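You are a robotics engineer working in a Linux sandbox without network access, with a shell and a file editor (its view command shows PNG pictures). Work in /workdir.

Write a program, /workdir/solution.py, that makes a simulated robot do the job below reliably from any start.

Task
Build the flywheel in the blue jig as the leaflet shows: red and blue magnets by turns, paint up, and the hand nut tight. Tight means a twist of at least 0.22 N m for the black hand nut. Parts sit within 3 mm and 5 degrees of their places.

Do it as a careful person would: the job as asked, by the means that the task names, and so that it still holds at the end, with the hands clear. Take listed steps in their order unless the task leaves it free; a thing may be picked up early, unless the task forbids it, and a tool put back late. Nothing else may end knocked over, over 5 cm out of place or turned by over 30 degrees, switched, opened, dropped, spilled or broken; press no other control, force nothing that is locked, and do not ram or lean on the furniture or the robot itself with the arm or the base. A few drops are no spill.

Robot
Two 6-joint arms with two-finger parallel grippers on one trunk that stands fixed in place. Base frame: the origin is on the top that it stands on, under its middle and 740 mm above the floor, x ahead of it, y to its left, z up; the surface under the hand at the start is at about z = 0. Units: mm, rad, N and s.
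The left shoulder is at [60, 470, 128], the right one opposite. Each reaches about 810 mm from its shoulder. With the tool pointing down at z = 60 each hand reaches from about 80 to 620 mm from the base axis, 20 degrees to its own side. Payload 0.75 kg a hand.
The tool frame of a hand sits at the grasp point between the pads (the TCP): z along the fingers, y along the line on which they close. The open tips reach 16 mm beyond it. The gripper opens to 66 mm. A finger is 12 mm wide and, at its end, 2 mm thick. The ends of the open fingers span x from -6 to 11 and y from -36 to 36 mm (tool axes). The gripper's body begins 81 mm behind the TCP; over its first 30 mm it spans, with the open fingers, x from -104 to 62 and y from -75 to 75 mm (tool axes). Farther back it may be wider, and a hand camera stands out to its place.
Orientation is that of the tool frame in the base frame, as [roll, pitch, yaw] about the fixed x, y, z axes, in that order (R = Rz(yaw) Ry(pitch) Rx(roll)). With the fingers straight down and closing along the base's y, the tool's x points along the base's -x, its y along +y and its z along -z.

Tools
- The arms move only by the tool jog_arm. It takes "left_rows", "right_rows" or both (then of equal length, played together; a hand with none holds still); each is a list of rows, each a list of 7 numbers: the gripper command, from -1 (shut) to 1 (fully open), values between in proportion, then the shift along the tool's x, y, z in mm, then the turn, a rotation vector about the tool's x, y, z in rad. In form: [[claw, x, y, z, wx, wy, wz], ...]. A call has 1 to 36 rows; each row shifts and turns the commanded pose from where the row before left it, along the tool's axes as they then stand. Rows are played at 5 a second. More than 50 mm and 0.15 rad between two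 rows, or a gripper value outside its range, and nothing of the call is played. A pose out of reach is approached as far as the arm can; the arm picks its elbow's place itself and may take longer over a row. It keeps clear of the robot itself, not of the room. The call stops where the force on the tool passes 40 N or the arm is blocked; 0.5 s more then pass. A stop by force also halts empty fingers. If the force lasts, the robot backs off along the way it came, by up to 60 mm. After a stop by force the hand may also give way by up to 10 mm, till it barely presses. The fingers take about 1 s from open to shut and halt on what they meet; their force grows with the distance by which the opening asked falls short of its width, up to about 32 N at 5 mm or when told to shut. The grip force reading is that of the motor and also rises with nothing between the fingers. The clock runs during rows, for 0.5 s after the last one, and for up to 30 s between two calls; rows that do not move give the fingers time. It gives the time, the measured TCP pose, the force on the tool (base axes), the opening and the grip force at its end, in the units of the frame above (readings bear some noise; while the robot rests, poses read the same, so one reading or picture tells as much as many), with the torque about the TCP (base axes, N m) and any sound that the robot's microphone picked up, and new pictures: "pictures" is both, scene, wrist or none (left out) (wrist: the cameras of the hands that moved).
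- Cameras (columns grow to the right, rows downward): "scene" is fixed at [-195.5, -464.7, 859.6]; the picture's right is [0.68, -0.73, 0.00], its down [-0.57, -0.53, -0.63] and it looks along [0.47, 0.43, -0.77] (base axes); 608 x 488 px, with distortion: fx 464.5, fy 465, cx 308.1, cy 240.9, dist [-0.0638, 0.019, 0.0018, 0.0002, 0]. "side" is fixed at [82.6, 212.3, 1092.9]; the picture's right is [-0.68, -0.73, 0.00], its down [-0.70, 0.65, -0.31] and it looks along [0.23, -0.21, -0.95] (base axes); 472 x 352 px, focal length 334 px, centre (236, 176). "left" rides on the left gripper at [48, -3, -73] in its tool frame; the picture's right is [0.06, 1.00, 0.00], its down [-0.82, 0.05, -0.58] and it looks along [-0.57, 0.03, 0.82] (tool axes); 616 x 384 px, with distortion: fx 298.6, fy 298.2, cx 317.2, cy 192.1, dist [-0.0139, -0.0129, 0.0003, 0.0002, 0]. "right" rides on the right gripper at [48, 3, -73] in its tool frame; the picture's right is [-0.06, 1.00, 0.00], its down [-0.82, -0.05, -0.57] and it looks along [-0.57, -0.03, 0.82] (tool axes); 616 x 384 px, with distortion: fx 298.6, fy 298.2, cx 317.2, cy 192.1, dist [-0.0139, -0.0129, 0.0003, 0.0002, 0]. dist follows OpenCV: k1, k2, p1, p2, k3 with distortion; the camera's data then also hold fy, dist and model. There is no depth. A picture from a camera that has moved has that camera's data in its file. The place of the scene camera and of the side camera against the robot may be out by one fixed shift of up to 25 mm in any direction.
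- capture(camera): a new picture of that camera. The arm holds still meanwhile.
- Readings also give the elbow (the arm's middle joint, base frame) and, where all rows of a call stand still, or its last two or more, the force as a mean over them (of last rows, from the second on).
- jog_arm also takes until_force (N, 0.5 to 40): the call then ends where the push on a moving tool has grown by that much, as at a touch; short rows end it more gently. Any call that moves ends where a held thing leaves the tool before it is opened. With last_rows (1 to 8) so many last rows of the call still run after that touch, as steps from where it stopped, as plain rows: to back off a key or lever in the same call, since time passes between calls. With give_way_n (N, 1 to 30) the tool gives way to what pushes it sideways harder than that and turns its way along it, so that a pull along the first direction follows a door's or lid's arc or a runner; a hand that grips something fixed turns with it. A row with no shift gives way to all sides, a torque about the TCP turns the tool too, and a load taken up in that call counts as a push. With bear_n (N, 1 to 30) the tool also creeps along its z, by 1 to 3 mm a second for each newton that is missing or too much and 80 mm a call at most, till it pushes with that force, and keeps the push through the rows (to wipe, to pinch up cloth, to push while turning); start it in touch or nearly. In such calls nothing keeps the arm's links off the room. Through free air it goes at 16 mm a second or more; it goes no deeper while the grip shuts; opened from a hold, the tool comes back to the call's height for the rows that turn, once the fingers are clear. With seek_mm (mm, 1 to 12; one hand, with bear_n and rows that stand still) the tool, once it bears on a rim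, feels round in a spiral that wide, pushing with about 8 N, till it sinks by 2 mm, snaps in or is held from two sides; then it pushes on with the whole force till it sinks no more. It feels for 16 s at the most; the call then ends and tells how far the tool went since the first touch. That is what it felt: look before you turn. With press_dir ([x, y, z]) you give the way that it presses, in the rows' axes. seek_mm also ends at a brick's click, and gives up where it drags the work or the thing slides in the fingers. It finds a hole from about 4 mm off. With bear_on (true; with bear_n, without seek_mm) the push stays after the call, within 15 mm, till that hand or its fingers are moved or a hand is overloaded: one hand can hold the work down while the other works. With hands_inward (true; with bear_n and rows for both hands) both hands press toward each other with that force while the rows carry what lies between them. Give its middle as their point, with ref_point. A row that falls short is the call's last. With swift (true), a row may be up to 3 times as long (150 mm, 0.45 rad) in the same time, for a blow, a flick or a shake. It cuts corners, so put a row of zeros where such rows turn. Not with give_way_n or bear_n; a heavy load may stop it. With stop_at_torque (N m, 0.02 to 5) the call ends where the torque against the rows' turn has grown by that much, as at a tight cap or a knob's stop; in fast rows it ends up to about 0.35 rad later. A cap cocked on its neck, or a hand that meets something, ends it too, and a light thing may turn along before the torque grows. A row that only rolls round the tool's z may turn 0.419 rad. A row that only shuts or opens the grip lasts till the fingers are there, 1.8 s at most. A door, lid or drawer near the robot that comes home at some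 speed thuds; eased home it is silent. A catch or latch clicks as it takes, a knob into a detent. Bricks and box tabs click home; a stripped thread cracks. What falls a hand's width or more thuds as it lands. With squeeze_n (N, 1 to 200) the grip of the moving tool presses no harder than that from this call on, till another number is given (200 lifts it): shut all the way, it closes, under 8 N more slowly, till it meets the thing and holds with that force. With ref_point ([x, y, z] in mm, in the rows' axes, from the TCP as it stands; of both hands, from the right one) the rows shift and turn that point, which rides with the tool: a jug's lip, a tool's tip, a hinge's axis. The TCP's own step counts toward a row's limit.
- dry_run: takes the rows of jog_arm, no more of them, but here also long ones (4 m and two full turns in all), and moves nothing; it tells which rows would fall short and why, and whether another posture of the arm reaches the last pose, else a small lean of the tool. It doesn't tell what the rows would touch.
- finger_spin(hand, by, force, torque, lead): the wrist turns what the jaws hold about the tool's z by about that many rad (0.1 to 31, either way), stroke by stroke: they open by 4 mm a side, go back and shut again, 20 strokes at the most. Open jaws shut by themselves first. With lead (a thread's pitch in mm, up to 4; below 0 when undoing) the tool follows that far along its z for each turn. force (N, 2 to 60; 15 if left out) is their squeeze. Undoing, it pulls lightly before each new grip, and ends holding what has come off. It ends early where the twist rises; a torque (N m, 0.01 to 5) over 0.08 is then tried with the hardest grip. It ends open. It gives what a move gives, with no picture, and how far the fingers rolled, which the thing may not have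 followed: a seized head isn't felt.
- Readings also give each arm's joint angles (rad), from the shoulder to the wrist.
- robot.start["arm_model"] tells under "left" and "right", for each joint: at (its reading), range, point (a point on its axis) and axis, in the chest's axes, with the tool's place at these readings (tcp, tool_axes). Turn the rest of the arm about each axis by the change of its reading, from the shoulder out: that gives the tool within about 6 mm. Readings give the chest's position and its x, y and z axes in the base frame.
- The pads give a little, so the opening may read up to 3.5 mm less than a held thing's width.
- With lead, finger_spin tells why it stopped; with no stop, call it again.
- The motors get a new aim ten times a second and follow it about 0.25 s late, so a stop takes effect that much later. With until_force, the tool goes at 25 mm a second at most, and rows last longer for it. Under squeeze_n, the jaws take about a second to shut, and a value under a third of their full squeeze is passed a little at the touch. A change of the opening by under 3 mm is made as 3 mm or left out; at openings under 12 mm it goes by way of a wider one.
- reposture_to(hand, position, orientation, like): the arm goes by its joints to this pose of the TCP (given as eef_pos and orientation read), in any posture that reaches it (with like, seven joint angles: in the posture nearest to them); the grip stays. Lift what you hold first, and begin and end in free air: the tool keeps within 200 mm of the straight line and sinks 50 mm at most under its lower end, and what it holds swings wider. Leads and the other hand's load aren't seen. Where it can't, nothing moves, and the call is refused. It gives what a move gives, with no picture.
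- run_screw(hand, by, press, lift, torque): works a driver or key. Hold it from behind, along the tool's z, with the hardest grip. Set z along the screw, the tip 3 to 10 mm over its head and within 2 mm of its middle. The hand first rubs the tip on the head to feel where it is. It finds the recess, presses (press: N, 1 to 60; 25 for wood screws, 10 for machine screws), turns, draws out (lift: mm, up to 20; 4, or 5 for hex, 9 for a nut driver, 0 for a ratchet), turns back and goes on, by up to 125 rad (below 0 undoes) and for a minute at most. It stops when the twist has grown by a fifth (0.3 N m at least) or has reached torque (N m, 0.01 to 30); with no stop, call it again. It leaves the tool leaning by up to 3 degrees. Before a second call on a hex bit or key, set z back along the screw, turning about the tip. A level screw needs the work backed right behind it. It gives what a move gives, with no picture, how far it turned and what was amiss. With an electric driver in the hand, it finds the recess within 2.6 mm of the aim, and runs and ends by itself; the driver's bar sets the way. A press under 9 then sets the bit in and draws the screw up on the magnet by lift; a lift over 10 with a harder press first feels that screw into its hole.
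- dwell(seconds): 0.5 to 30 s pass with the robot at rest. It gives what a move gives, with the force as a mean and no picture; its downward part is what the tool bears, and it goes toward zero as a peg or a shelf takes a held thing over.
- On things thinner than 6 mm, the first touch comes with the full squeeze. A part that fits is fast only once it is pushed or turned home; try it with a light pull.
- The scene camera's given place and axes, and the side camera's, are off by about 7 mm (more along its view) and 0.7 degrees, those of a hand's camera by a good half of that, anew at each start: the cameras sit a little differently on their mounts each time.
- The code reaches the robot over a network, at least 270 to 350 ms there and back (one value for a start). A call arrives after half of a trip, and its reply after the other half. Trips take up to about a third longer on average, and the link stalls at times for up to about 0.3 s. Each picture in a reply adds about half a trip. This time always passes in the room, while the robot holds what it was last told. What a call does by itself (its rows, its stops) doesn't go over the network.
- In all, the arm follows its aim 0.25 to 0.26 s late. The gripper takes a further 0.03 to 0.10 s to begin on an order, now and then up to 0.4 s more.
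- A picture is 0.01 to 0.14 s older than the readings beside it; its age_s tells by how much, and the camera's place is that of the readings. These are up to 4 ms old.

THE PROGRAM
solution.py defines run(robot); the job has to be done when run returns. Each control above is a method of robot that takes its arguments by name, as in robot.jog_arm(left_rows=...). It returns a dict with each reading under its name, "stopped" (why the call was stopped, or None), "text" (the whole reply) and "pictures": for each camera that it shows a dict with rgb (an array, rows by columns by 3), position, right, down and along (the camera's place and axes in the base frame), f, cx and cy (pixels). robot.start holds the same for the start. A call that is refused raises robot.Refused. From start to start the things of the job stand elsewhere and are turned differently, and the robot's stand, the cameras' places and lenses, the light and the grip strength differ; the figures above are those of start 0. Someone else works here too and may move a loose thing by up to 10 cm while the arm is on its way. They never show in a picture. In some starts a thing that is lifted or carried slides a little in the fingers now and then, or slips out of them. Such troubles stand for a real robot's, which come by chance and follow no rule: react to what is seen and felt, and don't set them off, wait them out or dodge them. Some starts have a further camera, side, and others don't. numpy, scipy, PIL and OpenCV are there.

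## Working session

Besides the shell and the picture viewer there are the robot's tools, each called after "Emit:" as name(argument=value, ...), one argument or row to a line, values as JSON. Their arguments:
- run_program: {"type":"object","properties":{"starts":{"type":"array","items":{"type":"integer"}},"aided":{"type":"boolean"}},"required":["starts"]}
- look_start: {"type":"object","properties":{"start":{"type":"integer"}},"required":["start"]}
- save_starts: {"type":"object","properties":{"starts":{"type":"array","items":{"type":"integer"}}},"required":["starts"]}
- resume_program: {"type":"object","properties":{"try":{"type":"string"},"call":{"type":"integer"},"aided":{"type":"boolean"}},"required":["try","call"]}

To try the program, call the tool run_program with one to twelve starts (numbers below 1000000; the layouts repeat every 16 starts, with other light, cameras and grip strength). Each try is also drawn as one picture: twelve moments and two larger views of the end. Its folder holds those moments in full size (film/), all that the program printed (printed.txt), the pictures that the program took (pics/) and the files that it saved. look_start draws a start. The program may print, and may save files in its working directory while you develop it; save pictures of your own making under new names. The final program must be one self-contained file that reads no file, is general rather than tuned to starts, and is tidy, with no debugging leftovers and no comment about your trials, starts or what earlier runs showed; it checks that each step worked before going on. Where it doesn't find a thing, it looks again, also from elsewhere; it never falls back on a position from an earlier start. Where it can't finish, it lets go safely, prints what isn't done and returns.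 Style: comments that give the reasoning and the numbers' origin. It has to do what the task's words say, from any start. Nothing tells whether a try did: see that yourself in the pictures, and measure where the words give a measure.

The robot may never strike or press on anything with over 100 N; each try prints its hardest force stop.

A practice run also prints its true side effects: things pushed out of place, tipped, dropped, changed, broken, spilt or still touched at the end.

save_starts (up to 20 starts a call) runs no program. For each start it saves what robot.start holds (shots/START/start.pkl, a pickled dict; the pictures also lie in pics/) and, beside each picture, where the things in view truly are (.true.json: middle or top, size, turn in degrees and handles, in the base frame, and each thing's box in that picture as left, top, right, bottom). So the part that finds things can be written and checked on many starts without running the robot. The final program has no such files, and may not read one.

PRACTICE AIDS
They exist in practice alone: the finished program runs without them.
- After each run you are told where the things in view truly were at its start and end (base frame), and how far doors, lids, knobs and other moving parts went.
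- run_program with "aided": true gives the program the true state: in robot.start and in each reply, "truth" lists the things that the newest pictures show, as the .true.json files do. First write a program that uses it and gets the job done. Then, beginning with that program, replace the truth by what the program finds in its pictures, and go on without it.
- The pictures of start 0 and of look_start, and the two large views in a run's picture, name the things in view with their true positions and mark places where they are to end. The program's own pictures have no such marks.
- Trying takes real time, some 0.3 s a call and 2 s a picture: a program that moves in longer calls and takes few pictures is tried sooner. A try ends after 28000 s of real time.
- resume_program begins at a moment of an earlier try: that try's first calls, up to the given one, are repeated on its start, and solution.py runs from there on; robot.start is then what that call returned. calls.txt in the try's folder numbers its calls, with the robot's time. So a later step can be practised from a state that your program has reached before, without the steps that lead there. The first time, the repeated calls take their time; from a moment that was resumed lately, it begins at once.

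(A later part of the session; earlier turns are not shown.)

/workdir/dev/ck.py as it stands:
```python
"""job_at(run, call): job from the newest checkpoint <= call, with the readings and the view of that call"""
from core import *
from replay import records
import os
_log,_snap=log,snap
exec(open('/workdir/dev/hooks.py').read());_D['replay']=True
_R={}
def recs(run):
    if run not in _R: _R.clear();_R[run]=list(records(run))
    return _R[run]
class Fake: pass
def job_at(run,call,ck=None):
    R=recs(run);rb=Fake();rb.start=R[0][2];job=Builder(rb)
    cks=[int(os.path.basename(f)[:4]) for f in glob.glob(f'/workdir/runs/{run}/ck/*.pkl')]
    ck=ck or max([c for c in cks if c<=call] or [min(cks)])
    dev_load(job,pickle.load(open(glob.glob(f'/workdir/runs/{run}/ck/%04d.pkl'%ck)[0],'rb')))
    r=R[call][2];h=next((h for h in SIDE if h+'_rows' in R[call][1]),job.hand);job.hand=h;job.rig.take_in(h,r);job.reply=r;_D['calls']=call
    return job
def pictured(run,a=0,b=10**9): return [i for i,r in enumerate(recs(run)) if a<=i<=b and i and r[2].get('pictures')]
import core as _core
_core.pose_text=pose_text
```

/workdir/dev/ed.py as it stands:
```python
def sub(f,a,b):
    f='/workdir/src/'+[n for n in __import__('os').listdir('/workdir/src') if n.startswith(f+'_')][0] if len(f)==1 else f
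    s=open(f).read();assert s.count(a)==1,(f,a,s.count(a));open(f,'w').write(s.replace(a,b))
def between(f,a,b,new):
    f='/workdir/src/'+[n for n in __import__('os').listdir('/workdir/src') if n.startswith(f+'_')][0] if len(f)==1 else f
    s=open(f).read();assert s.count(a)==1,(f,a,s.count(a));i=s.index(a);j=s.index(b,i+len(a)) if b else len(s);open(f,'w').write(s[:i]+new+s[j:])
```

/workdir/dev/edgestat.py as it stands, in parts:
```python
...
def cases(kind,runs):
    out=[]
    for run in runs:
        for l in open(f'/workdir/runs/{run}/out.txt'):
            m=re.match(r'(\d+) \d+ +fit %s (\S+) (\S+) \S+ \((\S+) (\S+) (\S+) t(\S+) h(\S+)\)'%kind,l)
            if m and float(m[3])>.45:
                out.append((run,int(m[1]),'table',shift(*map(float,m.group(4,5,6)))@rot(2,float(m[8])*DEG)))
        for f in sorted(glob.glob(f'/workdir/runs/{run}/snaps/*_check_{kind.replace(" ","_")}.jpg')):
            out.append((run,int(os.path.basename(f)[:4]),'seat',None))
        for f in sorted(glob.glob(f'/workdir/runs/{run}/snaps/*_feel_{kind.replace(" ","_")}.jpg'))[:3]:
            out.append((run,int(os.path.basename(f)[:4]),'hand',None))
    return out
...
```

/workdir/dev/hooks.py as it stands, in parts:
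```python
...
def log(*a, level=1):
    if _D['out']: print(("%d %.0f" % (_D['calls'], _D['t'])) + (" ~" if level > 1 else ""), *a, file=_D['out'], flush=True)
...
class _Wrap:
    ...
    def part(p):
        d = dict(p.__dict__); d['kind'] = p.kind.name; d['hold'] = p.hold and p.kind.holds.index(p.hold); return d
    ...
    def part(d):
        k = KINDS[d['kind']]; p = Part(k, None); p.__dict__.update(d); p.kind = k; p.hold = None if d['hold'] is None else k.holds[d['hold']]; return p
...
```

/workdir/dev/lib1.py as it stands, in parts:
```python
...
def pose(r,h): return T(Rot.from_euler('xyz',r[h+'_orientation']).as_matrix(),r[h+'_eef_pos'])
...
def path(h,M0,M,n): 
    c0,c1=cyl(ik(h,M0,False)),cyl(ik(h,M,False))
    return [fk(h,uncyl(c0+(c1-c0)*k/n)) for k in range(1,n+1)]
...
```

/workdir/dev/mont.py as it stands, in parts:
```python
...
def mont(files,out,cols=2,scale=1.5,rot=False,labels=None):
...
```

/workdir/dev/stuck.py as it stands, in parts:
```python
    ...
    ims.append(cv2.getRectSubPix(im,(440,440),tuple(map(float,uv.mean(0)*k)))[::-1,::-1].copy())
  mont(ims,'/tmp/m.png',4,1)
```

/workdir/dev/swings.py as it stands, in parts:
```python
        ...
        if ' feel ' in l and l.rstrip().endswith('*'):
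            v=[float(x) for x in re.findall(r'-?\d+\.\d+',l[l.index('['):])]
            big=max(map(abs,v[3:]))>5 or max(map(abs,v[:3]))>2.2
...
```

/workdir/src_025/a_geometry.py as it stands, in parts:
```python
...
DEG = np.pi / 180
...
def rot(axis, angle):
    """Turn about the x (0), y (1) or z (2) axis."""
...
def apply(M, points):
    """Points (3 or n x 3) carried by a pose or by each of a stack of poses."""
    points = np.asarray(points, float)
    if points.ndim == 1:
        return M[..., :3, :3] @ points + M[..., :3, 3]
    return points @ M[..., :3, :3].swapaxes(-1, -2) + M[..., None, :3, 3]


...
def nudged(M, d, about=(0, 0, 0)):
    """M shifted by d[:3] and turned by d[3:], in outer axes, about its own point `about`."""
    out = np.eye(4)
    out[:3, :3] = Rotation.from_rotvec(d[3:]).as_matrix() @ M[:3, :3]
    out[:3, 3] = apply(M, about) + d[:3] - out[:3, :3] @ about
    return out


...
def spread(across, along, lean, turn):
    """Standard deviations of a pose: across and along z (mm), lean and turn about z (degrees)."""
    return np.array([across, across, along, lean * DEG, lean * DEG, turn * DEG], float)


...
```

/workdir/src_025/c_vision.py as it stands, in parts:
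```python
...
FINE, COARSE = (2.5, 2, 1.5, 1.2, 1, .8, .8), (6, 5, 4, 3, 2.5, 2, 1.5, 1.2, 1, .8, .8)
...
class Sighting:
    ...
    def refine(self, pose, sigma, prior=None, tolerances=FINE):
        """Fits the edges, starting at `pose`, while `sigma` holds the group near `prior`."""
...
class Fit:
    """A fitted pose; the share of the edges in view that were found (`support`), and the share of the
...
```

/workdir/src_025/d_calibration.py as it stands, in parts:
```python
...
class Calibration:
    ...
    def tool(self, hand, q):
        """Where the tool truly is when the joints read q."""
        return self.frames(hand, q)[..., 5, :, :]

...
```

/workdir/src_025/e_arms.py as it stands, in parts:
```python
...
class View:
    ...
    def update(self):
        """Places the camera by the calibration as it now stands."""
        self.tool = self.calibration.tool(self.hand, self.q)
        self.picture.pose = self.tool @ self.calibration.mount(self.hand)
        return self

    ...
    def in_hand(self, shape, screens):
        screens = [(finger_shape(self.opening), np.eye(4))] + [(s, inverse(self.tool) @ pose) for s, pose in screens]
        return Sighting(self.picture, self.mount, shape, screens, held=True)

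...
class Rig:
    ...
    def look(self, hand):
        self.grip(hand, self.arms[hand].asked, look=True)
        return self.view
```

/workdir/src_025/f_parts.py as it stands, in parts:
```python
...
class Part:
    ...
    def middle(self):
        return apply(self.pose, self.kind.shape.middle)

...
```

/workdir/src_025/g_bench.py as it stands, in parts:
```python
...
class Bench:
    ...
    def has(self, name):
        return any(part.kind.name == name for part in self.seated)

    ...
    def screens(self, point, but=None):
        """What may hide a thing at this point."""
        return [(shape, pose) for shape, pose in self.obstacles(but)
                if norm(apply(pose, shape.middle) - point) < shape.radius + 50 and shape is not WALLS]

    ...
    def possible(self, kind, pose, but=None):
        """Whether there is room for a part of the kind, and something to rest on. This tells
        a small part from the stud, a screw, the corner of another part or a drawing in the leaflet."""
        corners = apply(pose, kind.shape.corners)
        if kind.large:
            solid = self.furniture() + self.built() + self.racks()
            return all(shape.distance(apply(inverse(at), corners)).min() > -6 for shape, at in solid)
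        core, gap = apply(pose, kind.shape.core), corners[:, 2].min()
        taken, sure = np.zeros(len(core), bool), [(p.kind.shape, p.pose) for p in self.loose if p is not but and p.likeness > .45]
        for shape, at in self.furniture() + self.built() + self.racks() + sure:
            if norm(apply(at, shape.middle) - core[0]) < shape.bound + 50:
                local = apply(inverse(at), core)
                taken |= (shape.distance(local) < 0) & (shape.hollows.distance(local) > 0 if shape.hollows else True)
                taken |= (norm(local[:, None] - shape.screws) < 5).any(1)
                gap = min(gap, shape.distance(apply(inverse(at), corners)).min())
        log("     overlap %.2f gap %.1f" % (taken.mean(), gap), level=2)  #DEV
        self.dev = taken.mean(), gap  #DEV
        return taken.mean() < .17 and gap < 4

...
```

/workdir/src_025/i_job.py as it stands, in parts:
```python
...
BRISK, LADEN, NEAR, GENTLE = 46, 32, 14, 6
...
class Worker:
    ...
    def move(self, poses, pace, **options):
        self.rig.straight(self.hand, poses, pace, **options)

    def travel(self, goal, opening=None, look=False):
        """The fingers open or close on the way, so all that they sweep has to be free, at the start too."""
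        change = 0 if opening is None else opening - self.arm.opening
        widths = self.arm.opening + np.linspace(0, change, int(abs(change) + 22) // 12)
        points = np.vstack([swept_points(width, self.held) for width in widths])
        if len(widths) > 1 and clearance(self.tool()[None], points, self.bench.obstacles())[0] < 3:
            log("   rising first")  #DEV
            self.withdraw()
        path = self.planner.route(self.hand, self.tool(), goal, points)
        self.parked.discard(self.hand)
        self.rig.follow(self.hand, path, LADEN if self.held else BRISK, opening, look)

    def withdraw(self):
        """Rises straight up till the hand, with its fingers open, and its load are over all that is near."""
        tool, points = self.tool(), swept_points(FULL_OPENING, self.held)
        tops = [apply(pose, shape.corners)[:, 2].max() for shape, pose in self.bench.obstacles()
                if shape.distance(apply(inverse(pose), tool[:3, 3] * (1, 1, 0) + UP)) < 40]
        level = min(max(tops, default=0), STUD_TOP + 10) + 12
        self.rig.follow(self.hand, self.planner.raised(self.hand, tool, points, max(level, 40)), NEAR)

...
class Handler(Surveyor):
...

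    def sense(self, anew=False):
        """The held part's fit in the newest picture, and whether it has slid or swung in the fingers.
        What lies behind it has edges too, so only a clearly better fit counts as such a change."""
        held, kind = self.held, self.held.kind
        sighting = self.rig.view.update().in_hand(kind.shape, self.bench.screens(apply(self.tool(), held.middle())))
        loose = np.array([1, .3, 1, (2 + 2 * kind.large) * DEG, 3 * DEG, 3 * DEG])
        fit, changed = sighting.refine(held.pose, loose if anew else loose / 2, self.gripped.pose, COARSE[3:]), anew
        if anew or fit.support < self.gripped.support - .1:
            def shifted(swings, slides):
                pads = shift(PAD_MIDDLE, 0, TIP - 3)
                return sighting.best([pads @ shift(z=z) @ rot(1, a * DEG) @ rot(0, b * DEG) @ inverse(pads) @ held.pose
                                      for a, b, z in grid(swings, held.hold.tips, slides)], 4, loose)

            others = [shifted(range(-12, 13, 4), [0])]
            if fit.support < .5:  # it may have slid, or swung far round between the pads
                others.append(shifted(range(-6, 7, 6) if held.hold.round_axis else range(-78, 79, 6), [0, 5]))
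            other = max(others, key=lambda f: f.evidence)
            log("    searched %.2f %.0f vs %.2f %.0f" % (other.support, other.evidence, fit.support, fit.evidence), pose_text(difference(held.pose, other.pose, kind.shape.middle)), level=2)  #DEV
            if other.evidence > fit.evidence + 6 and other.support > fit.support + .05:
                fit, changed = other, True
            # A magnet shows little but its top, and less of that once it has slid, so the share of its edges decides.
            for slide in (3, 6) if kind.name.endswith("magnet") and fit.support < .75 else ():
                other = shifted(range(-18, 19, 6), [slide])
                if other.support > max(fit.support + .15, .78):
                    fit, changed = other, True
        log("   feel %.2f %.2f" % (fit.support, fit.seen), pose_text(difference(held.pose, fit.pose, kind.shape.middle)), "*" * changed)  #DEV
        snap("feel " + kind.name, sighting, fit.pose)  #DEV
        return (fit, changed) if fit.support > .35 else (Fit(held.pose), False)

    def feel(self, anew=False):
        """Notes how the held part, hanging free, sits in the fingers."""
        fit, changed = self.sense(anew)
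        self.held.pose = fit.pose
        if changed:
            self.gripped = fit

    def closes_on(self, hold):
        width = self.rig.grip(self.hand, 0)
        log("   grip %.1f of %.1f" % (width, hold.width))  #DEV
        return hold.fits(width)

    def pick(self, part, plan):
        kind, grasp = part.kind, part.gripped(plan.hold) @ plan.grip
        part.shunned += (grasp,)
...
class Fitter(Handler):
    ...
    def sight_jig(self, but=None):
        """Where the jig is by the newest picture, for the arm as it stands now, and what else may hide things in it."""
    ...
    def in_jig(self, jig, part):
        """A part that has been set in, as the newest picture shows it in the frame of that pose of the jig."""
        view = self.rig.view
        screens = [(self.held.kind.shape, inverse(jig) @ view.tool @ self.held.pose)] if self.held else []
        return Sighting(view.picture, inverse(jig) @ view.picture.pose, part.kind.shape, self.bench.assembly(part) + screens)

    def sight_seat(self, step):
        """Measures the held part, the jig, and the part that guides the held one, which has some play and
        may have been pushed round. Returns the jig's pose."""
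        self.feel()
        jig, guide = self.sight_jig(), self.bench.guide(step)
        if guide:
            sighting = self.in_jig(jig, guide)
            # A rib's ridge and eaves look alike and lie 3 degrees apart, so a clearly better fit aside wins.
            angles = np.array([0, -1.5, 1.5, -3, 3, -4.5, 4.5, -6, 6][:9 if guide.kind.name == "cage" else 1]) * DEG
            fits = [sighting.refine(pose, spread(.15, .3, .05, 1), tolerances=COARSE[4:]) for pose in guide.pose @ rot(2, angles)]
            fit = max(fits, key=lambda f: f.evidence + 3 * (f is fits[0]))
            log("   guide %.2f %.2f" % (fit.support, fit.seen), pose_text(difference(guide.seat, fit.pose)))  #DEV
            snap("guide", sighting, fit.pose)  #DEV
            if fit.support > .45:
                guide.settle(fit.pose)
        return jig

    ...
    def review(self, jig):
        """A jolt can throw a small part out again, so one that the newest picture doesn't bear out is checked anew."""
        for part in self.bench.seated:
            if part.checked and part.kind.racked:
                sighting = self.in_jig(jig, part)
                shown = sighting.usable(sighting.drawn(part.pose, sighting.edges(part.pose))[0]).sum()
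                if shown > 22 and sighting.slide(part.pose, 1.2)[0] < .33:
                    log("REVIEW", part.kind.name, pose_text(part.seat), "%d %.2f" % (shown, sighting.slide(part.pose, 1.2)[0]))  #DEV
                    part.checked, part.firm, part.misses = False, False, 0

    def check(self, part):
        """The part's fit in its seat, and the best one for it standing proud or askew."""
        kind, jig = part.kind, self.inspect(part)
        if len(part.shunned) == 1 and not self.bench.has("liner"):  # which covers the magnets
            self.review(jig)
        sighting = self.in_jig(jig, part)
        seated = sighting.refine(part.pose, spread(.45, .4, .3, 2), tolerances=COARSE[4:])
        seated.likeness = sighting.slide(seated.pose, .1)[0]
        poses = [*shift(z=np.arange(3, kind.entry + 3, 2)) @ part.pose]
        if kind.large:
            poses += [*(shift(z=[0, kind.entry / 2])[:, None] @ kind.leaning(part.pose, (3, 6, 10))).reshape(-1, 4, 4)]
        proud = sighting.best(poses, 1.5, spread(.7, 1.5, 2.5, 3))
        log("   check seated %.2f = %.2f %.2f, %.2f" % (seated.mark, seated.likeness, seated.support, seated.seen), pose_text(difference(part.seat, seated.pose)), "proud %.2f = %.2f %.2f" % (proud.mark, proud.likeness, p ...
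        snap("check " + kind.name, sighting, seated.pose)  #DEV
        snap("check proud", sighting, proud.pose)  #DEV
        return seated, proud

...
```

```bash
cd /workdir/dev; export OMP_NUM_THREADS=1; for f in ../runs/02[2-5]*/out.txt; do n=$(grep -c "TROUBLE.*won't go in" $f); [ $n -gt 0 ] && echo -n "$(echo $f | cut -d/ -f3):$n "; done; echo; python3 - <<'E'
from ed import *
sub('g','''        log("     overlap %.2f gap %.1f" % (taken.mean(), gap), level=2)  #DEV
        self.dev = taken.mean(), gap  #DEV
''','')
sub('i','''    def withdraw(self):
        """Rises''','''    def withdraw(self, look=False):
        """Rises''')
sub('i','''points, max(level, 40)), NEAR)''','''points, max(level, 40)), NEAR, look=look)''')
sub('i','''            self.withdraw()
            self.rig.look(self.hand)
            return self.feel(anew=True)''','''            self.withdraw(look=True)
            return self.feel(anew=True)''')
between('i','''    def sense(self, anew=False):''','''        loose = np.array''','''    def in_hand(self):
        return self.rig.view.update().in_hand(self.held.kind.shape, self.bench.screens(apply(self.tool(), self.held.middle())))

    def sense(self, anew=False):
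        """The held part's fit in the newest picture, and whether it has slid or swung in the fingers.
        What lies behind it has edges too, so only a clearly better fit counts as such a change."""
        held, kind, sighting = self.held, self.held.kind, self.in_hand()
''')
sub('i','''        fit, changed = self.sense(anew)
        self.held.pose = fit.pose
''','''        fit, changed = self.sense(anew)
        if changed and not anew and self.held.kind.racked:
            # A small part shows so few edges that those of the work behind it can pass for them, though not in two places.
            here = self.tool()
            self.withdraw(look=True)
            old, new = (self.in_hand().refine(pose, spread(.5, .5, 1.5, 1.5), tolerances=COARSE[3:]) for pose in (self.held.pose, fit.pose))
            changed = new.evidence > old.evidence + 3 or new.support > old.support + .15
            log("   SECOND old %.2f %.0f new %.2f %.0f" % (old.support, old.evidence, new.support, new.evidence), changed)  #DEV
            fit = new if changed else Fit(self.held.pose)
            self.move(here, NEAR, look=True)
        self.held.pose = fit.pose
''')
between('i','''    def sight_seat(self, step):''','''            log("   guide''','''    def in_seat(self, sighting, part, doubt):
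        """A part's fit in its seat. The cage may have been pushed round, and the magnets with it. A rib's
        ridge and eaves look alike and lie 3 degrees apart, so only a clearly better fit aside wins."""
        angles = sorted(np.arange(-7.5, 8, 1.5), key=abs) if part.kind.name.endswith(("cage", "magnet")) else [0]
        fits = [sighting.refine(rot(2, angle * DEG) @ part.pose, doubt, tolerances=COARSE[4:]) for angle in angles]
        return max(fits, key=lambda f: f.evidence + 3 * (f is fits[0]))

    def sight_seat(self, step):
        """Measures the held part, the jig, and the part that guides the held one, which has some play. Returns the jig's pose."""
        self.feel()
        jig, guide = self.sight_jig(), self.bench.guide(step)
        if guide:
            sighting = self.in_jig(jig, guide)
            fit = self.in_seat(sighting, guide, spread(.15, .3, .05, 1))
''')
sub('i','''        seated = sighting.refine(part.pose, spread(.45, .4, .3, 2), tolerances=COARSE[4:])''','''        seated = self.in_seat(sighting, part, spread(.45, .4, .3, 2))''')
sub('i','''A jolt can throw a small part out again, so''','''A jolt can throw a rivet out again, so''')
sub('i','''if part.checked and part.kind.racked:''','''if part.checked and part.kind.name == "rivet":''')
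sub('i','''        if len(part.shunned) == 1 and not self.bench.has("liner"):  # which covers the magnets
''','''        if len(part.shunned) == 1 and not self.bench.has("bar"):  # which hides the rivets
''')
E
grep -n "def refine" -A42 ../src/c_vision.py; grep -n "def spread" -A5 ../src/*.py; grep -n "^class Fit" -A28 ../src/c_vision.py; grep -n "^COARSE\|^FINE" ../src/*.py
```

```text
023_start130:1 025_start194:2 025_start195:1 025_start206:2 025_start207:13 
270:    def refine(self, pose, sigma, prior=None, tolerances=FINE):
271-        """Fits the edges, starting at `pose`, while `sigma` holds the group near `prior`."""
272-        prior = pose if prior is None else prior
273-        fit, edges = Fit(pose), None
274-        for i, tolerance in enumerate(tolerances):
275-            if i % 3 == 0:
276-                edges = self.edges(pose)
277-                shown = len(edges)
278-                edges = edges[self.usable(self.drawn(pose, edges)[0])]
279-            if len(edges) < 8:
280-                return Fit(pose)
281-            uv, normals = self.drawn(pose, edges)
282-            offsets, weights = self.match(uv, normals, tolerance)
283-            points = apply(pose, edges[:, :3])
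284-            moved = self.picture.pixels(apply(self.to_camera, points + .01 * np.eye(3)[:, None]))
285-            by_shift = ((moved - uv) * normals).sum(-1).T / .01
286-            J = np.c_[by_shift, np.cross(points - apply(pose, self.middle), by_shift)]
287-            # Neighbouring points share their errors, so each counts as good to no better than the tolerance.
288-            weighted = J.T * weights / tolerance ** 2
289-            information, pull = weighted @ J, weighted @ offsets
290-            step = np.linalg.solve(information + np.diag(sigma ** -2.),
291-                                   pull + difference(pose, prior, self.middle) / sigma ** 2)
292-            pose = nudged(pose, step, self.middle)
293-            fit = Fit(pose, weights, len(edges) / shown, information, pull - information @ step)
294-        return fit
295-
296-    def best(self, poses, reach, sigma, keep=3):
297-        """The fit that the picture supports best, from the likeliest of these poses."""
298-        fits = [self.refine(pose, sigma, tolerances=COARSE[3:]) for _, pose in self.search(poses, reach, keep)]
299-        fit = max(fits, key=lambda f: f.evidence)
300-        fit.likeness = self.slide(fit.pose, .1)[0]
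301-        return fit
302-
303-
304-class Fit:
305-    """A fitted pose; the share of the edges in view that were found (`support`), and the share of the
306-    edges that were in view (`seen`). `information` and `pull` keep what the picture alone says."""
307-
308-    def __init__(self, pose, weights=np.zeros(1), seen=0., information=None, pull=None):
309-        self.pose, self.support, self.seen = pose, weights.mean(), seen
310-        self.evidence = (weights - .3).sum()  # an edge at a wrong place finds a weight of about 0.3
311-        self.information, self.pull, self.likeness = information, pull, 0.
312-
../src/a_geometry.py:96:def spread(across, along, lean, turn):
../src/a_geometry.py-97-    """Standard deviations of a pose: across and along z (mm), lean and turn about z (degrees)."""
../src/a_geometry.py-98-    return np.array([across, across, along, lean * DEG, lean * DEG, turn * DEG], float)
../src/a_geometry.py-99-
../src/a_geometry.py-100-
../src/a_geometry.py-101-def grid(*axes):
304:class Fit:
305-    """A fitted pose; the share of the edges in view that were found (`support`), and the share of the
306-    edges that were in view (`seen`). `information` and `pull` keep what the picture alone says."""
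307-
308-    def __init__(self, pose, weights=np.zeros(1), seen=0., information=None, pull=None):
309-        self.pose, self.support, self.seen = pose, weights.mean(), seen
310-        self.evidence = (weights - .3).sum()  # an edge at a wrong place finds a weight of about 0.3
311-        self.information, self.pull, self.likeness = information, pull, 0.
312-
313-    @property
314-    def mark(self):
315-        return self.likeness * self.support
../src/c_vision.py:11:FINE, COARSE = (2.5, 2, 1.5, 1.2, 1, .8, .8), (6, 5, 4, 3, 2.5, 2, 1.5, 1.2, 1, .8, .8)
```

```bash
cd /workdir/dev; export OMP_NUM_THREADS=1; grep -H REVIEW ../runs/02[3-5]*/out.txt | grep rivet | cut -d/ -f3- | cut -c1-110; cat > second.py <<'E'
from ck import *
import re
def vec(l):
    v=np.array([float(x) for x in re.findall(r'-?\d+\.\d+',l[l.index('['):])]);v[3:]*=DEG;return v
for run,n,truth in [('025_start195',98,'false'),('025_start194',368,'false'),('025_start206',148,'false'),('025_start206',157,'real'),('025_start194',263,'?')]:
    job=job_at(run,n);ck=max(c for c in [int(os.path.basename(f)[:4]) for f in glob.glob(f'/workdir/runs/{run}/ck/*.pkl')] if c<=n)
    L=[l for l in open(f'/workdir/runs/{run}/out.txt') if l.split()[0].isdigit() and ck<int(l.split()[0])<=n]
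    old=job.held.pose;mid=job.held.kind.shape.middle
    F=[(l,L[i+1] if i+1<len(L) else '') for i,l in enumerate(L) if ' feel ' in l]
    for l,nx in F[:-1]:
        if 'depth' not in nx: old=nudged(old,vec(l),mid)
    new=nudged(old,vec(F[-1][0]),mid)
    for m in pictured(run,n,n+6)[:4]:
        j=job_at(run,m,ck=ck)
        o,w=(j.in_hand().refine(p,spread(.5,.5,1.5,1.5),tolerances=COARSE[3:]) for p in (old,new))
        print(run,n,truth,m,'z %.0f'%j.tool()[2,3],'old %.2f %.0f new %.2f %.0f'%(o.support,o.evidence,w.support,w.evidence))
E
python3 second.py
```

```text
025_start196/out.txt:228 761 REVIEW rivet (-0.0 -27.0 22.0 t0.0 h45.0) 46 0.30
025_start196/out.txt:228 761 REVIEW rivet (23.4 13.5 22.0 t0.0 h-15.0) 30 0.31
025_start195 98 false 98 z 74 old 0.58 12 new 0.87 19
025_start195 98 false 101 z 136 old 0.68 17 new 0.84 18
025_start195 98 false 103 z 93 old 0.66 16 new 0.75 15
025_start195 98 false 104 z 80 old 0.69 17 new 0.81 17
025_start194 368 false 368 z 101 old 0.45 10 new 0.57 15
025_start194 368 false 371 z 132 old 0.42 8 new 0.54 13
025_start194 368 false 372 z 100 old 0.51 14 new 0.52 11
025_start194 368 false 373 z 94 old 0.51 14 new 0.53 12
025_start206 148 false 148 z 86 old 0.46 9 new 0.68 14
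025_start206 148 false 151 z 129 old 0.69 23 new 0.67 13
025_start206 148 false 152 z 88 old 0.71 24 new 0.58 10
025_start206 148 false 153 z 74 old 0.67 22 new 0.66 13
025_start206 157 real 157 z 76 old 0.35 2 new 0.78 26
025_start206 157 real 160 z 121 old 0.34 1 new 0.65 20
025_start206 157 real 162 z 86 old 0.38 3 new 0.80 28
025_start206 157 real 163 z 75 old 0.34 1 new 0.81 29
025_start194 263 ? 263 z 100 old 0.33 2 new 0.61 14
025_start194 263 ? 266 z 131 old 0.47 10 new 0.59 13
025_start194 263 ? 267 z 105 old 0.45 9 new 0.65 16
025_start194 263 ? 268 z 97 old 0.48 11 new 0.66 16
```

```bash
cd /workdir/dev; export OMP_NUM_THREADS=1; awk '($1>=245 && $1<=292) || ($1>=362 && $1<=374)' ../runs/025_start194/out.txt | grep -E "feel|depth|over |TROUBLE|grip |deliver|put down|truth blue|plan cost" | cut -c1-120; cat > raw.py <<'E'
"""raw.py RUN call call ...: the fingers' surroundings in those pictures"""
from ck import *
run=sys.argv[1];ims=[]
for n in map(int,sys.argv[2:]):
    p=list(recs(run)[n][2]['pictures'].values())[0]['rgb']
    im=cv2.resize(p[125:255,235:395,::-1],None,fx=3,fy=3,interpolation=cv2.INTER_CUBIC)[::-1,::-1].copy()
    cv2.putText(im,str(n),(5,20),0,.7,(0,255,255),2);ims.append(im)
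mont(ims,'/tmp/m.png',3,1)
E
python3 raw.py 025_start194 367 368 371 249 263 268
```

```text
246 827    grip 5.3 of 6.2
247 829    feel 0.73 1.00 [0.1 -0.3 -0.2|0.4 -0.2 -0.5] *
247 829    deliver ('cost 0.1', '(34.2 -34.2 35.5 t0.0 h-45.0)')
248 836    feel 0.58 1.00 [-0.0 0.0 0.1|-0.2 0.1 0.2] 
248 836    over [-0.2 -0.4 40.4|-0.1 0.5 -1.3]
249 838    feel 0.59 1.00 [-0.0 0.0 0.0|-0.1 -0.1 -0.2] 
249 838    over [2.5 0.7 34.9|0.2 -0.3 0.5]
250 841    feel 0.53 1.00 [0.1 -0.0 -0.1|0.2 -0.0 0.2] 
250 841    depth 25.7 [-0.8 1.9 25.7|0.0 -0.3 -0.3]
251 843    feel 0.57 1.00 [-0.3 0.1 -0.3|-0.6 -2.4 0.1] 
251 843    depth 25.2 [-0.6 3.5 24.4|3.1 0.8 0.3]
252 846    feel 0.68 1.00 [-0.8 0.1 -0.8|-1.0 -6.5 -0.7] *
252 846    depth 25.3 [-0.2 4.7 23.2|7.4 0.6 1.6]
253 848    feel 0.50 1.00 [-0.7 0.1 -0.6|-1.6 -1.1 0.3] 
253 848    over [0.7 2.1 35.8|2.2 0.4 0.2]
254 851    feel 0.45 1.00 [0.1 -0.2 -0.2|1.2 0.5 -0.3] 
254 851    depth 24.2 [0.1 -0.1 24.1|-0.4 -1.3 0.2]
255 854    feel 0.48 1.00 [0.1 -0.2 -0.2|1.4 0.5 -0.6] 
255 854    depth 22.6 [0.4 1.5 22.5|-0.0 -1.7 1.1]
256 856    feel 0.51 1.00 [-0.0 -0.2 -0.3|1.0 -0.1 -0.7] 
256 856    depth 22.2 [0.8 1.6 22.0|0.9 -1.3 1.2]
257 858    feel 0.49 1.00 [0.7 -0.1 0.2|0.1 0.3 0.9] 
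257 858    over [-1.8 -1.5 34.6|-0.2 0.2 -0.9]
258 861    feel 0.65 1.00 [-1.9 0.2 -1.2|0.1 -12.0 -0.5] *
258 861    depth 29.7 [0.0 5.1 26.3|12.1 -0.0 0.8]
259 864    feel 0.49 1.00 [-0.1 0.0 0.0|-0.1 -0.3 0.3] 
259 864    over [-0.3 -0.6 35.7|0.0 -0.1 -0.7]
260 867    feel 0.54 1.00 [-0.1 -0.0 0.1|0.0 -0.5 0.1] 
260 867    depth 24.8 [0.1 0.0 24.6|0.6 0.1 -0.3]
261 869    feel 0.50 1.00 [-0.1 -0.2 -0.0|1.5 0.7 -1.7] 
261 869    depth 20.5 [-0.1 0.5 20.3|-0.6 -1.5 2.3]
262 871    feel 0.69 1.00 [-2.2 -0.0 -2.1|0.8 -17.0 -1.1] *
262 871    depth 26.0 [-0.5 6.0 21.1|17.4 -0.4 2.2]
263 874    feel 0.61 1.00 [-2.2 -0.1 -1.3|0.8 -19.9 0.5] *
263 874    over [4.0 4.9 35.6|13.9 -14.1 -0.6]
263 874 TROUBLE the blue magnet won't go in
266 879    feel 0.61 1.00 [0.5 0.0 -1.3|0.5 0.1 -0.1] *
266 879    deliver ('cost 3.1', '(34.2 -34.2 35.5 t0.0 h-45.0)')
267 882    feel 0.69 1.00 [0.1 0.1 -0.5|-0.1 0.1 -0.1] 
267 882    over [-0.3 -1.2 43.1|0.1 0.6 0.0]
268 884    feel 0.66 1.00 [0.0 -0.1 0.3|0.2 -0.0 0.2] 
268 884    over [0.2 0.8 34.7|-0.1 -0.3 -0.0]
269 886    feel 0.68 1.00 [-0.0 0.0 -0.1|0.0 -0.2 -0.1] 
269 886    depth 26.1 [-0.2 1.4 25.9|0.5 0.1 0.3]
270 889    feel 0.73 1.00 [-0.2 -0.1 -0.4|-0.4 -0.7 -0.6] 
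270 889    depth 23.5 [0.1 1.2 23.2|0.9 0.5 0.9]
271 890    feel 0.69 1.00 [-0.1 -0.0 -0.4|-0.8 -0.8 -0.9] 
271 890    depth 23.2 [0.1 1.1 22.8|1.2 1.0 1.1]
272 893    feel 0.68 1.00 [0.0 -0.1 -0.5|-0.6 -0.6 -0.4] 
272 893    over [0.7 1.4 35.2|1.1 -0.2 0.5]
273 895    feel 0.59 1.00 [-0.1 0.1 0.2|-0.8 -0.4 -0.2] 
273 895    depth 24.0 [0.4 0.4 23.8|0.5 0.6 -0.2]
274 897    feel 0.64 1.00 [-0.1 0.1 0.3|-0.4 -0.2 0.1] 
274 897    depth 17.6 [-0.8 0.4 17.4|0.3 0.5 -0.3]
286 935    plan cost 6.3 lean 10 opening 23.7 goal (164.8 -184.6 0.0 t0.0 h-20.0)
289 946 ~       truth blue magnet [199.0, -474.0, 12.0] yaw -106.0 tilt 0
289 946    grip 5.3 of 6.2
290 948 ~       truth blue magnet [187.0, -492.0, 4.0] yaw -99.0 tilt 90
290 948 TROUBLE the arm stopped: stopped in row 6 (right hand): the held thing left the tool; the commanded pose is now 
362 1200    plan cost 0.2 lean 0 opening 16.2 goal 0
365 1206    grip 5.3 of 6.2
366 1208 ~       truth blue magnet [351.0, -408.0, 44.0] yaw -2.0 tilt 0
366 1208    feel 0.59 1.00 [1.9 -0.3 -1.4|0.3 0.9 3.2] *
366 1208    deliver ('cost 1.1', '(34.2 34.2 35.5 t0.0 h45.0)')
367 1213 ~       truth blue magnet [354.0, -156.0, 93.0] yaw 46.0 tilt 1
367 1213    feel 0.46 1.00 [0.1 0.0 -0.2|-0.0 0.0 0.2] 
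367 1213    over [0.3 1.5 43.3|0.4 -0.3 1.1]
368 1216 ~       truth blue magnet [356.0, -156.0, 85.0] yaw 45.0 tilt 1
368 1216    feel 0.57 1.00 [-5.4 0.0 -1.4|0.5 -39.6 0.9] *
368 1216    over [-7.6 10.2 40.2|27.0 28.9 -0.9]
368 1216 TROUBLE the blue magnet won't go in
369 1218 ~       truth blue magnet [355.0, -156.0, 85.0] yaw 45.0 tilt 1
370 1219 ~       truth blue magnet [355.0, -158.0, 116.0] yaw 45.0 tilt 1
371 1220 ~       truth blue magnet [355.0, -158.0, 117.0] yaw 45.0 tilt 1
371 1220    feel 0.53 1.00 [-0.1 -0.2 -0.0|0.8 -0.1 1.0] *
371 1220    deliver ('cost 5.8', '(34.2 34.2 35.5 t0.0 h45.0)')
372 1226 ~       truth blue magnet [356.0, -158.0, 92.0] yaw 48.0 tilt 39
372 1226    feel 0.50 1.00 [0.0 0.1 -0.1|0.4 -0.2 -0.3] 
372 1226    over [-0.7 1.8 40.7|0.2 -0.1 1.7]
373 1228 ~       truth blue magnet [355.0, -160.0, 86.0] yaw 46.0 tilt 39
373 1228    feel 0.52 1.00 [-0.1 -0.0 -0.0|0.3 -0.1 0.1] 
373 1228    over [-1.4 0.1 34.6|0.8 -0.2 0.2]
374 1230 ~       truth blue magnet [357.0, -159.0, 77.0] yaw 46.0 tilt 39
374 1230    feel 0.52 1.00 [0.1 0.0 0.1|-0.1 0.1 0.0] 
374 1230    depth 25.6 [0.1 -0.0 25.6|-0.0 0.1 -0.0]
```

View /tmp/m.png

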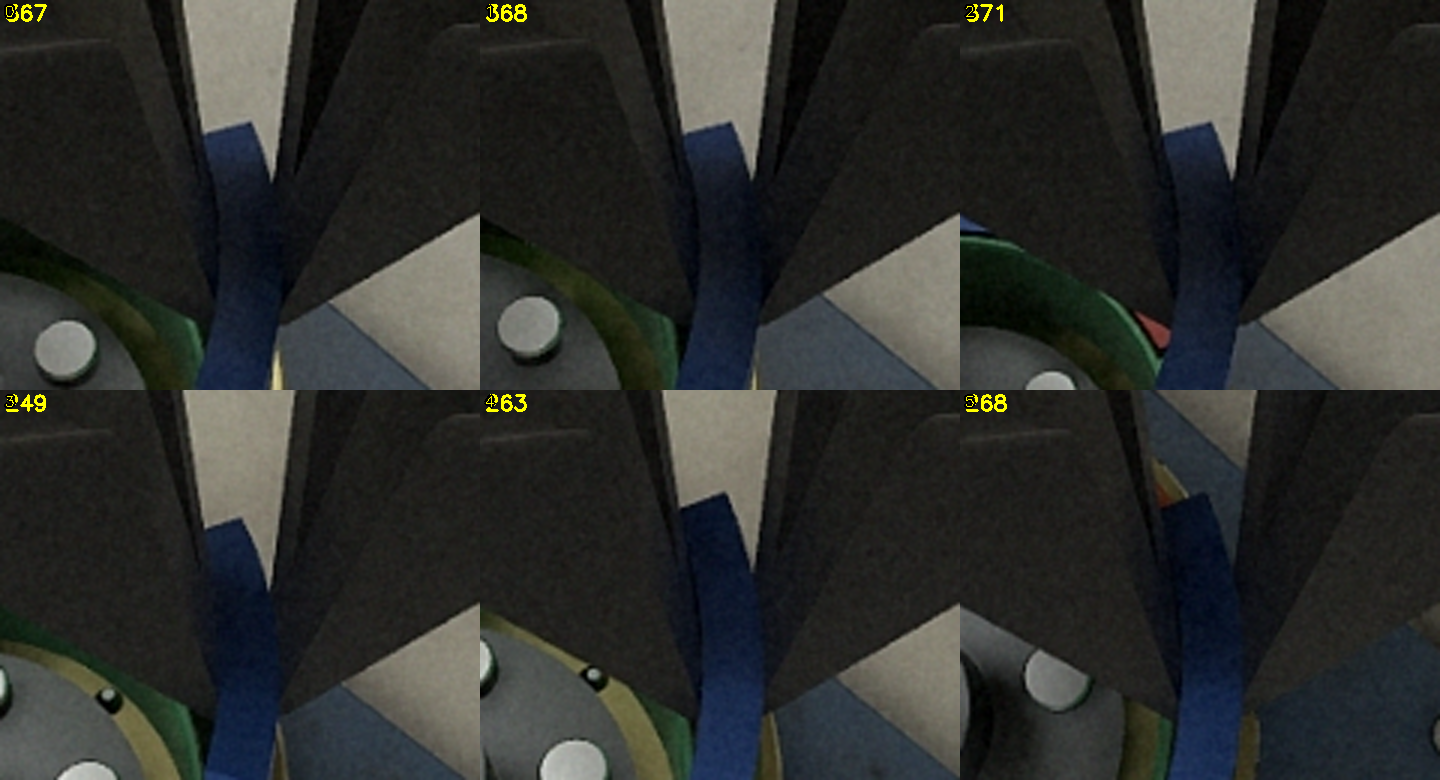

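```bash
cd /workdir/dev; export OMP_NUM_THREADS=1; sed -n '/^class Sighting/,/def refine/p' ../src/c_vision.py; python3 - <<'E'
from ed import *
sub('second.py','for m in pictured(run,n,n+6)[:4]:','ref=max(int(l.split()[0]) for l in open(f"/workdir/runs/{run}/out.txt") if " grip " in l and int(l.split()[0])<n)+1\n    for m in [ref]+pictured(run,n,n+6)[:3]:')
E
python3 second.py
```

```text
class Sighting:
    """A rigid group of shapes in one picture.

    `camera` is the camera's pose in the frame in which poses are given (the table's, or the tool's
    for a held part). `members` are (shape, pose in the group) and `screens` (shape, pose) are things
    that may hide them. For a held part the fingers are among the screens, as some of it is in front."""

    def __init__(self, picture, camera, members, screens=(), held=False):
        self.picture, self.to_camera, self.eye = picture, inverse(camera), camera[:3, 3]
        self.members = [(members, np.eye(4))] if isinstance(members, Shape) else members
        self.screens, self.held = screens, held
        self.middle = apply(self.members[0][1], self.members[0][0].middle)
        self.radius = self.members[0][0].radius

    def unhidden(self, pose, points):
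        """Which of these points of the group show."""
        world = apply(pose, points)
        shown = np.ones(len(points), bool)
        for shape, place in [(s, pose @ p) for s, p in self.members] + list(self.screens):
            back = inverse(place)
            shown &= ~shape.hides(apply(back, world), apply(back, self.eye))
        return shown

    def edges(self, pose):
        eye = apply(inverse(pose), self.eye)
        edges = np.vstack([carried(p, s.outline(apply(inverse(p), eye))) for s, p in self.members])
        end_on = abs((unit(eye - edges[:, :3]) * edges[:, 3:]).sum(1)) > .97
        return edges[self.unhidden(pose, edges[:, :3]) & ~end_on]

    def spots(self, pose):
        found = []
        for shape, place in self.members:
            for colour, points in shape.spots.items():
                points = apply(place, points)
                found.append((colour, points[self.unhidden(pose, points)]))
        return found

    def drawn(self, pose, edges):
        """Pixel positions and normals of edges."""
        M = self.to_camera @ pose
        uv = self.picture.pixels(apply(M, edges[:, :3]))
        along = unit(self.picture.pixels(apply(M, edges[:, :3] + .1 * edges[:, 3:])) - uv)
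        return uv, along[:, ::-1] * (-1, 1)

    def usable(self, uv):
        return self.picture.inside(uv) & (self.held | (sample(self.picture.free, uv) > 0))

    def slide(self, pose, reach):
        """Slides the group's image by up to `reach` mm. Returns the best likeness (0 to 1) and the pose for it."""
        picture, M = self.picture, self.to_camera @ pose
        middle = apply(M, self.middle)
        r = int(np.clip(reach * picture.focal[0] / max(middle[2], 30), 1, 90))
        stride = 1 + r // 24
        uv, normals = self.drawn(pose, self.edges(pose))
        bins = np.round(np.arctan2(normals[:, 1], normals[:, 0]) * DIRECTIONS / np.pi).astype(int) % DIRECTIONS
        edge_terms = [(picture.edge_maps[k], uv[bins == k]) for k in range(DIRECTIONS)]
        colour_terms = [(picture.colour(c), picture.pixels(apply(M, p))) for c, p in self.spots(pose)]
        likeness = self.mean_of(edge_terms, r, stride)
        if colour_terms:
            likeness = likeness * (.25 + .75 * self.mean_of(colour_terms, r, stride))
        row, column = np.unravel_index(likeness.argmax(), likeness.shape)
        ray = picture.rays(picture.pixels(middle) + stride * np.array([column, row]) - r)
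        # A held part keeps its distance from the camera, a resting one its height.
        level = UP if self.held else self.to_camera[:3, 2]
        move = ray * (middle @ level) / (ray @ level + 1e-9) - middle
        return likeness.max(), shift(*self.to_camera[:3, :3].T @ move) @ pose

    def mean_of(self, terms, r, stride):
        """For each shift, the mean of the maps under their points. A point that can't be seen counts
        as a little against, so that a mere corner that happens to fit doesn't win."""
        height, width = self.picture.free.shape
        steps = np.arange(-r, r + 1, stride)
        (total, seen), count = np.zeros((2, len(steps), len(steps))), 0
        for image, uv in terms:
            count += len(uv)
            if len(uv):
                u, v = (np.clip(uv[:, i], -999, 1999).round().astype(int)[:, None] + steps for i in (0, 1))
                ok = ((v >= 2) & (v < height - 2))[:, :, None] & ((u >= 2) & (u < width - 2))[:, None, :]
                index = np.clip(v, 0, height - 1)[:, :, None] * width + np.clip(u, 0, width - 1)[:, None, :]
                if not self.held:
                    ok &= self.picture.free.take(index) > 0
                total += (image.take(index) * ok).sum(0) / 255
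                seen += ok.sum(0)
        return total / (.75 * seen + .25 * count + 1)

    def search(self, poses, reach, keep=1):
        """The likeliest of the poses, each slid into place, as (likeness, pose), best first.
        The look of a thing changes as it slides, so the better ones are drawn anew and slid again."""
        found = sorted((self.slide(pose, reach) for pose in poses), key=lambda f: -f[0])
        if reach > 4:
            found = sorted((self.slide(pose, 3) for _, pose in found[:max(keep, 8)]), key=lambda f: -f[0])
        return found[:keep]

    def match(self, uv, normals, tolerance):
        """For each model point, the way along its normal to the likeliest edge, and its weight (0 to 1)."""
        steps = np.arange(-1, 1.01, 1 / round(5 * max(tolerance, 1))) * 2.5 * max(tolerance, 1)
        at = uv[:, None] + normals[:, None] * steps[:, None]
        along = normals[:, None, ::-1] * (-1.2, 1.2)

        def slope(gradient, points):
            return sample(gradient[0], points) * normals[:, None, :1] + sample(gradient[1], points) * normals[:, None, 1:]

        fine = norm(sum(slope(self.picture.gradients[0], at + k * along) for k in (-1, 0, 1))) / 3 ** 1.5
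        coarse = norm(slope(self.picture.gradients[1], at)) / 3 ** .5
        before, peak, after = fine[:, :-2], fine[:, 1:-1], fine[:, 2:]
        between = np.clip(.5 * (before - after) / np.minimum(before - 2 * peak + after, -1e-6), -1, 1)
        offsets = steps[1:-1] + between * (steps[1] - steps[0])
        sharp = np.maximum(peak - coarse[:, 1:-1], 0) ** 2
        weights = ((peak >= before) & (peak > after)) * np.exp(-.5 * (offsets / tolerance) ** 2)
        weights *= sharp / (sharp + (1.5 * self.picture.faintest) ** 2)
        best = np.arange(len(uv)), weights.argmax(1)
        return offsets[best], weights[best]

    def refine(self, pose, sigma, prior=None, tolerances=FINE):
025_start195 98 false 96 z 57 old 0.76 20 new 0.69 13
025_start195 98 false 98 z 74 old 0.58 12 new 0.87 19
025_start195 98 false 101 z 136 old 0.68 17 new 0.84 18
025_start195 98 false 103 z 93 old 0.66 16 new 0.75 15
025_start194 368 false 366 z 60 old 0.61 21 new 0.53 13
025_start194 368 false 368 z 101 old 0.45 10 new 0.57 15
025_start194 368 false 371 z 132 old 0.42 8 new 0.54 13
025_start194 368 false 372 z 100 old 0.51 14 new 0.52 11
025_start206 148 false 146 z 57 old 0.79 29 new 0.62 11
025_start206 148 false 148 z 86 old 0.46 9 new 0.68 14
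025_start206 148 false 151 z 129 old 0.69 23 new 0.67 13
025_start206 148 false 152 z 88 old 0.71 24 new 0.58 10
025_start206 157 real 146 z 57 old 0.60 11 new 0.30 0
025_start206 157 real 157 z 76 old 0.35 2 new 0.78 26
025_start206 157 real 160 z 121 old 0.34 1 new 0.65 20
025_start206 157 real 162 z 86 old 0.38 3 new 0.80 28
025_start194 263 ? 247 z 59 old 0.72 26 new 0.53 9
025_start194 263 ? 263 z 100 old 0.33 2 new 0.61 14
025_start194 263 ? 266 z 131 old 0.47 10 new 0.59 13
025_start194 263 ? 267 z 105 old 0.45 9 new 0.65 16
```

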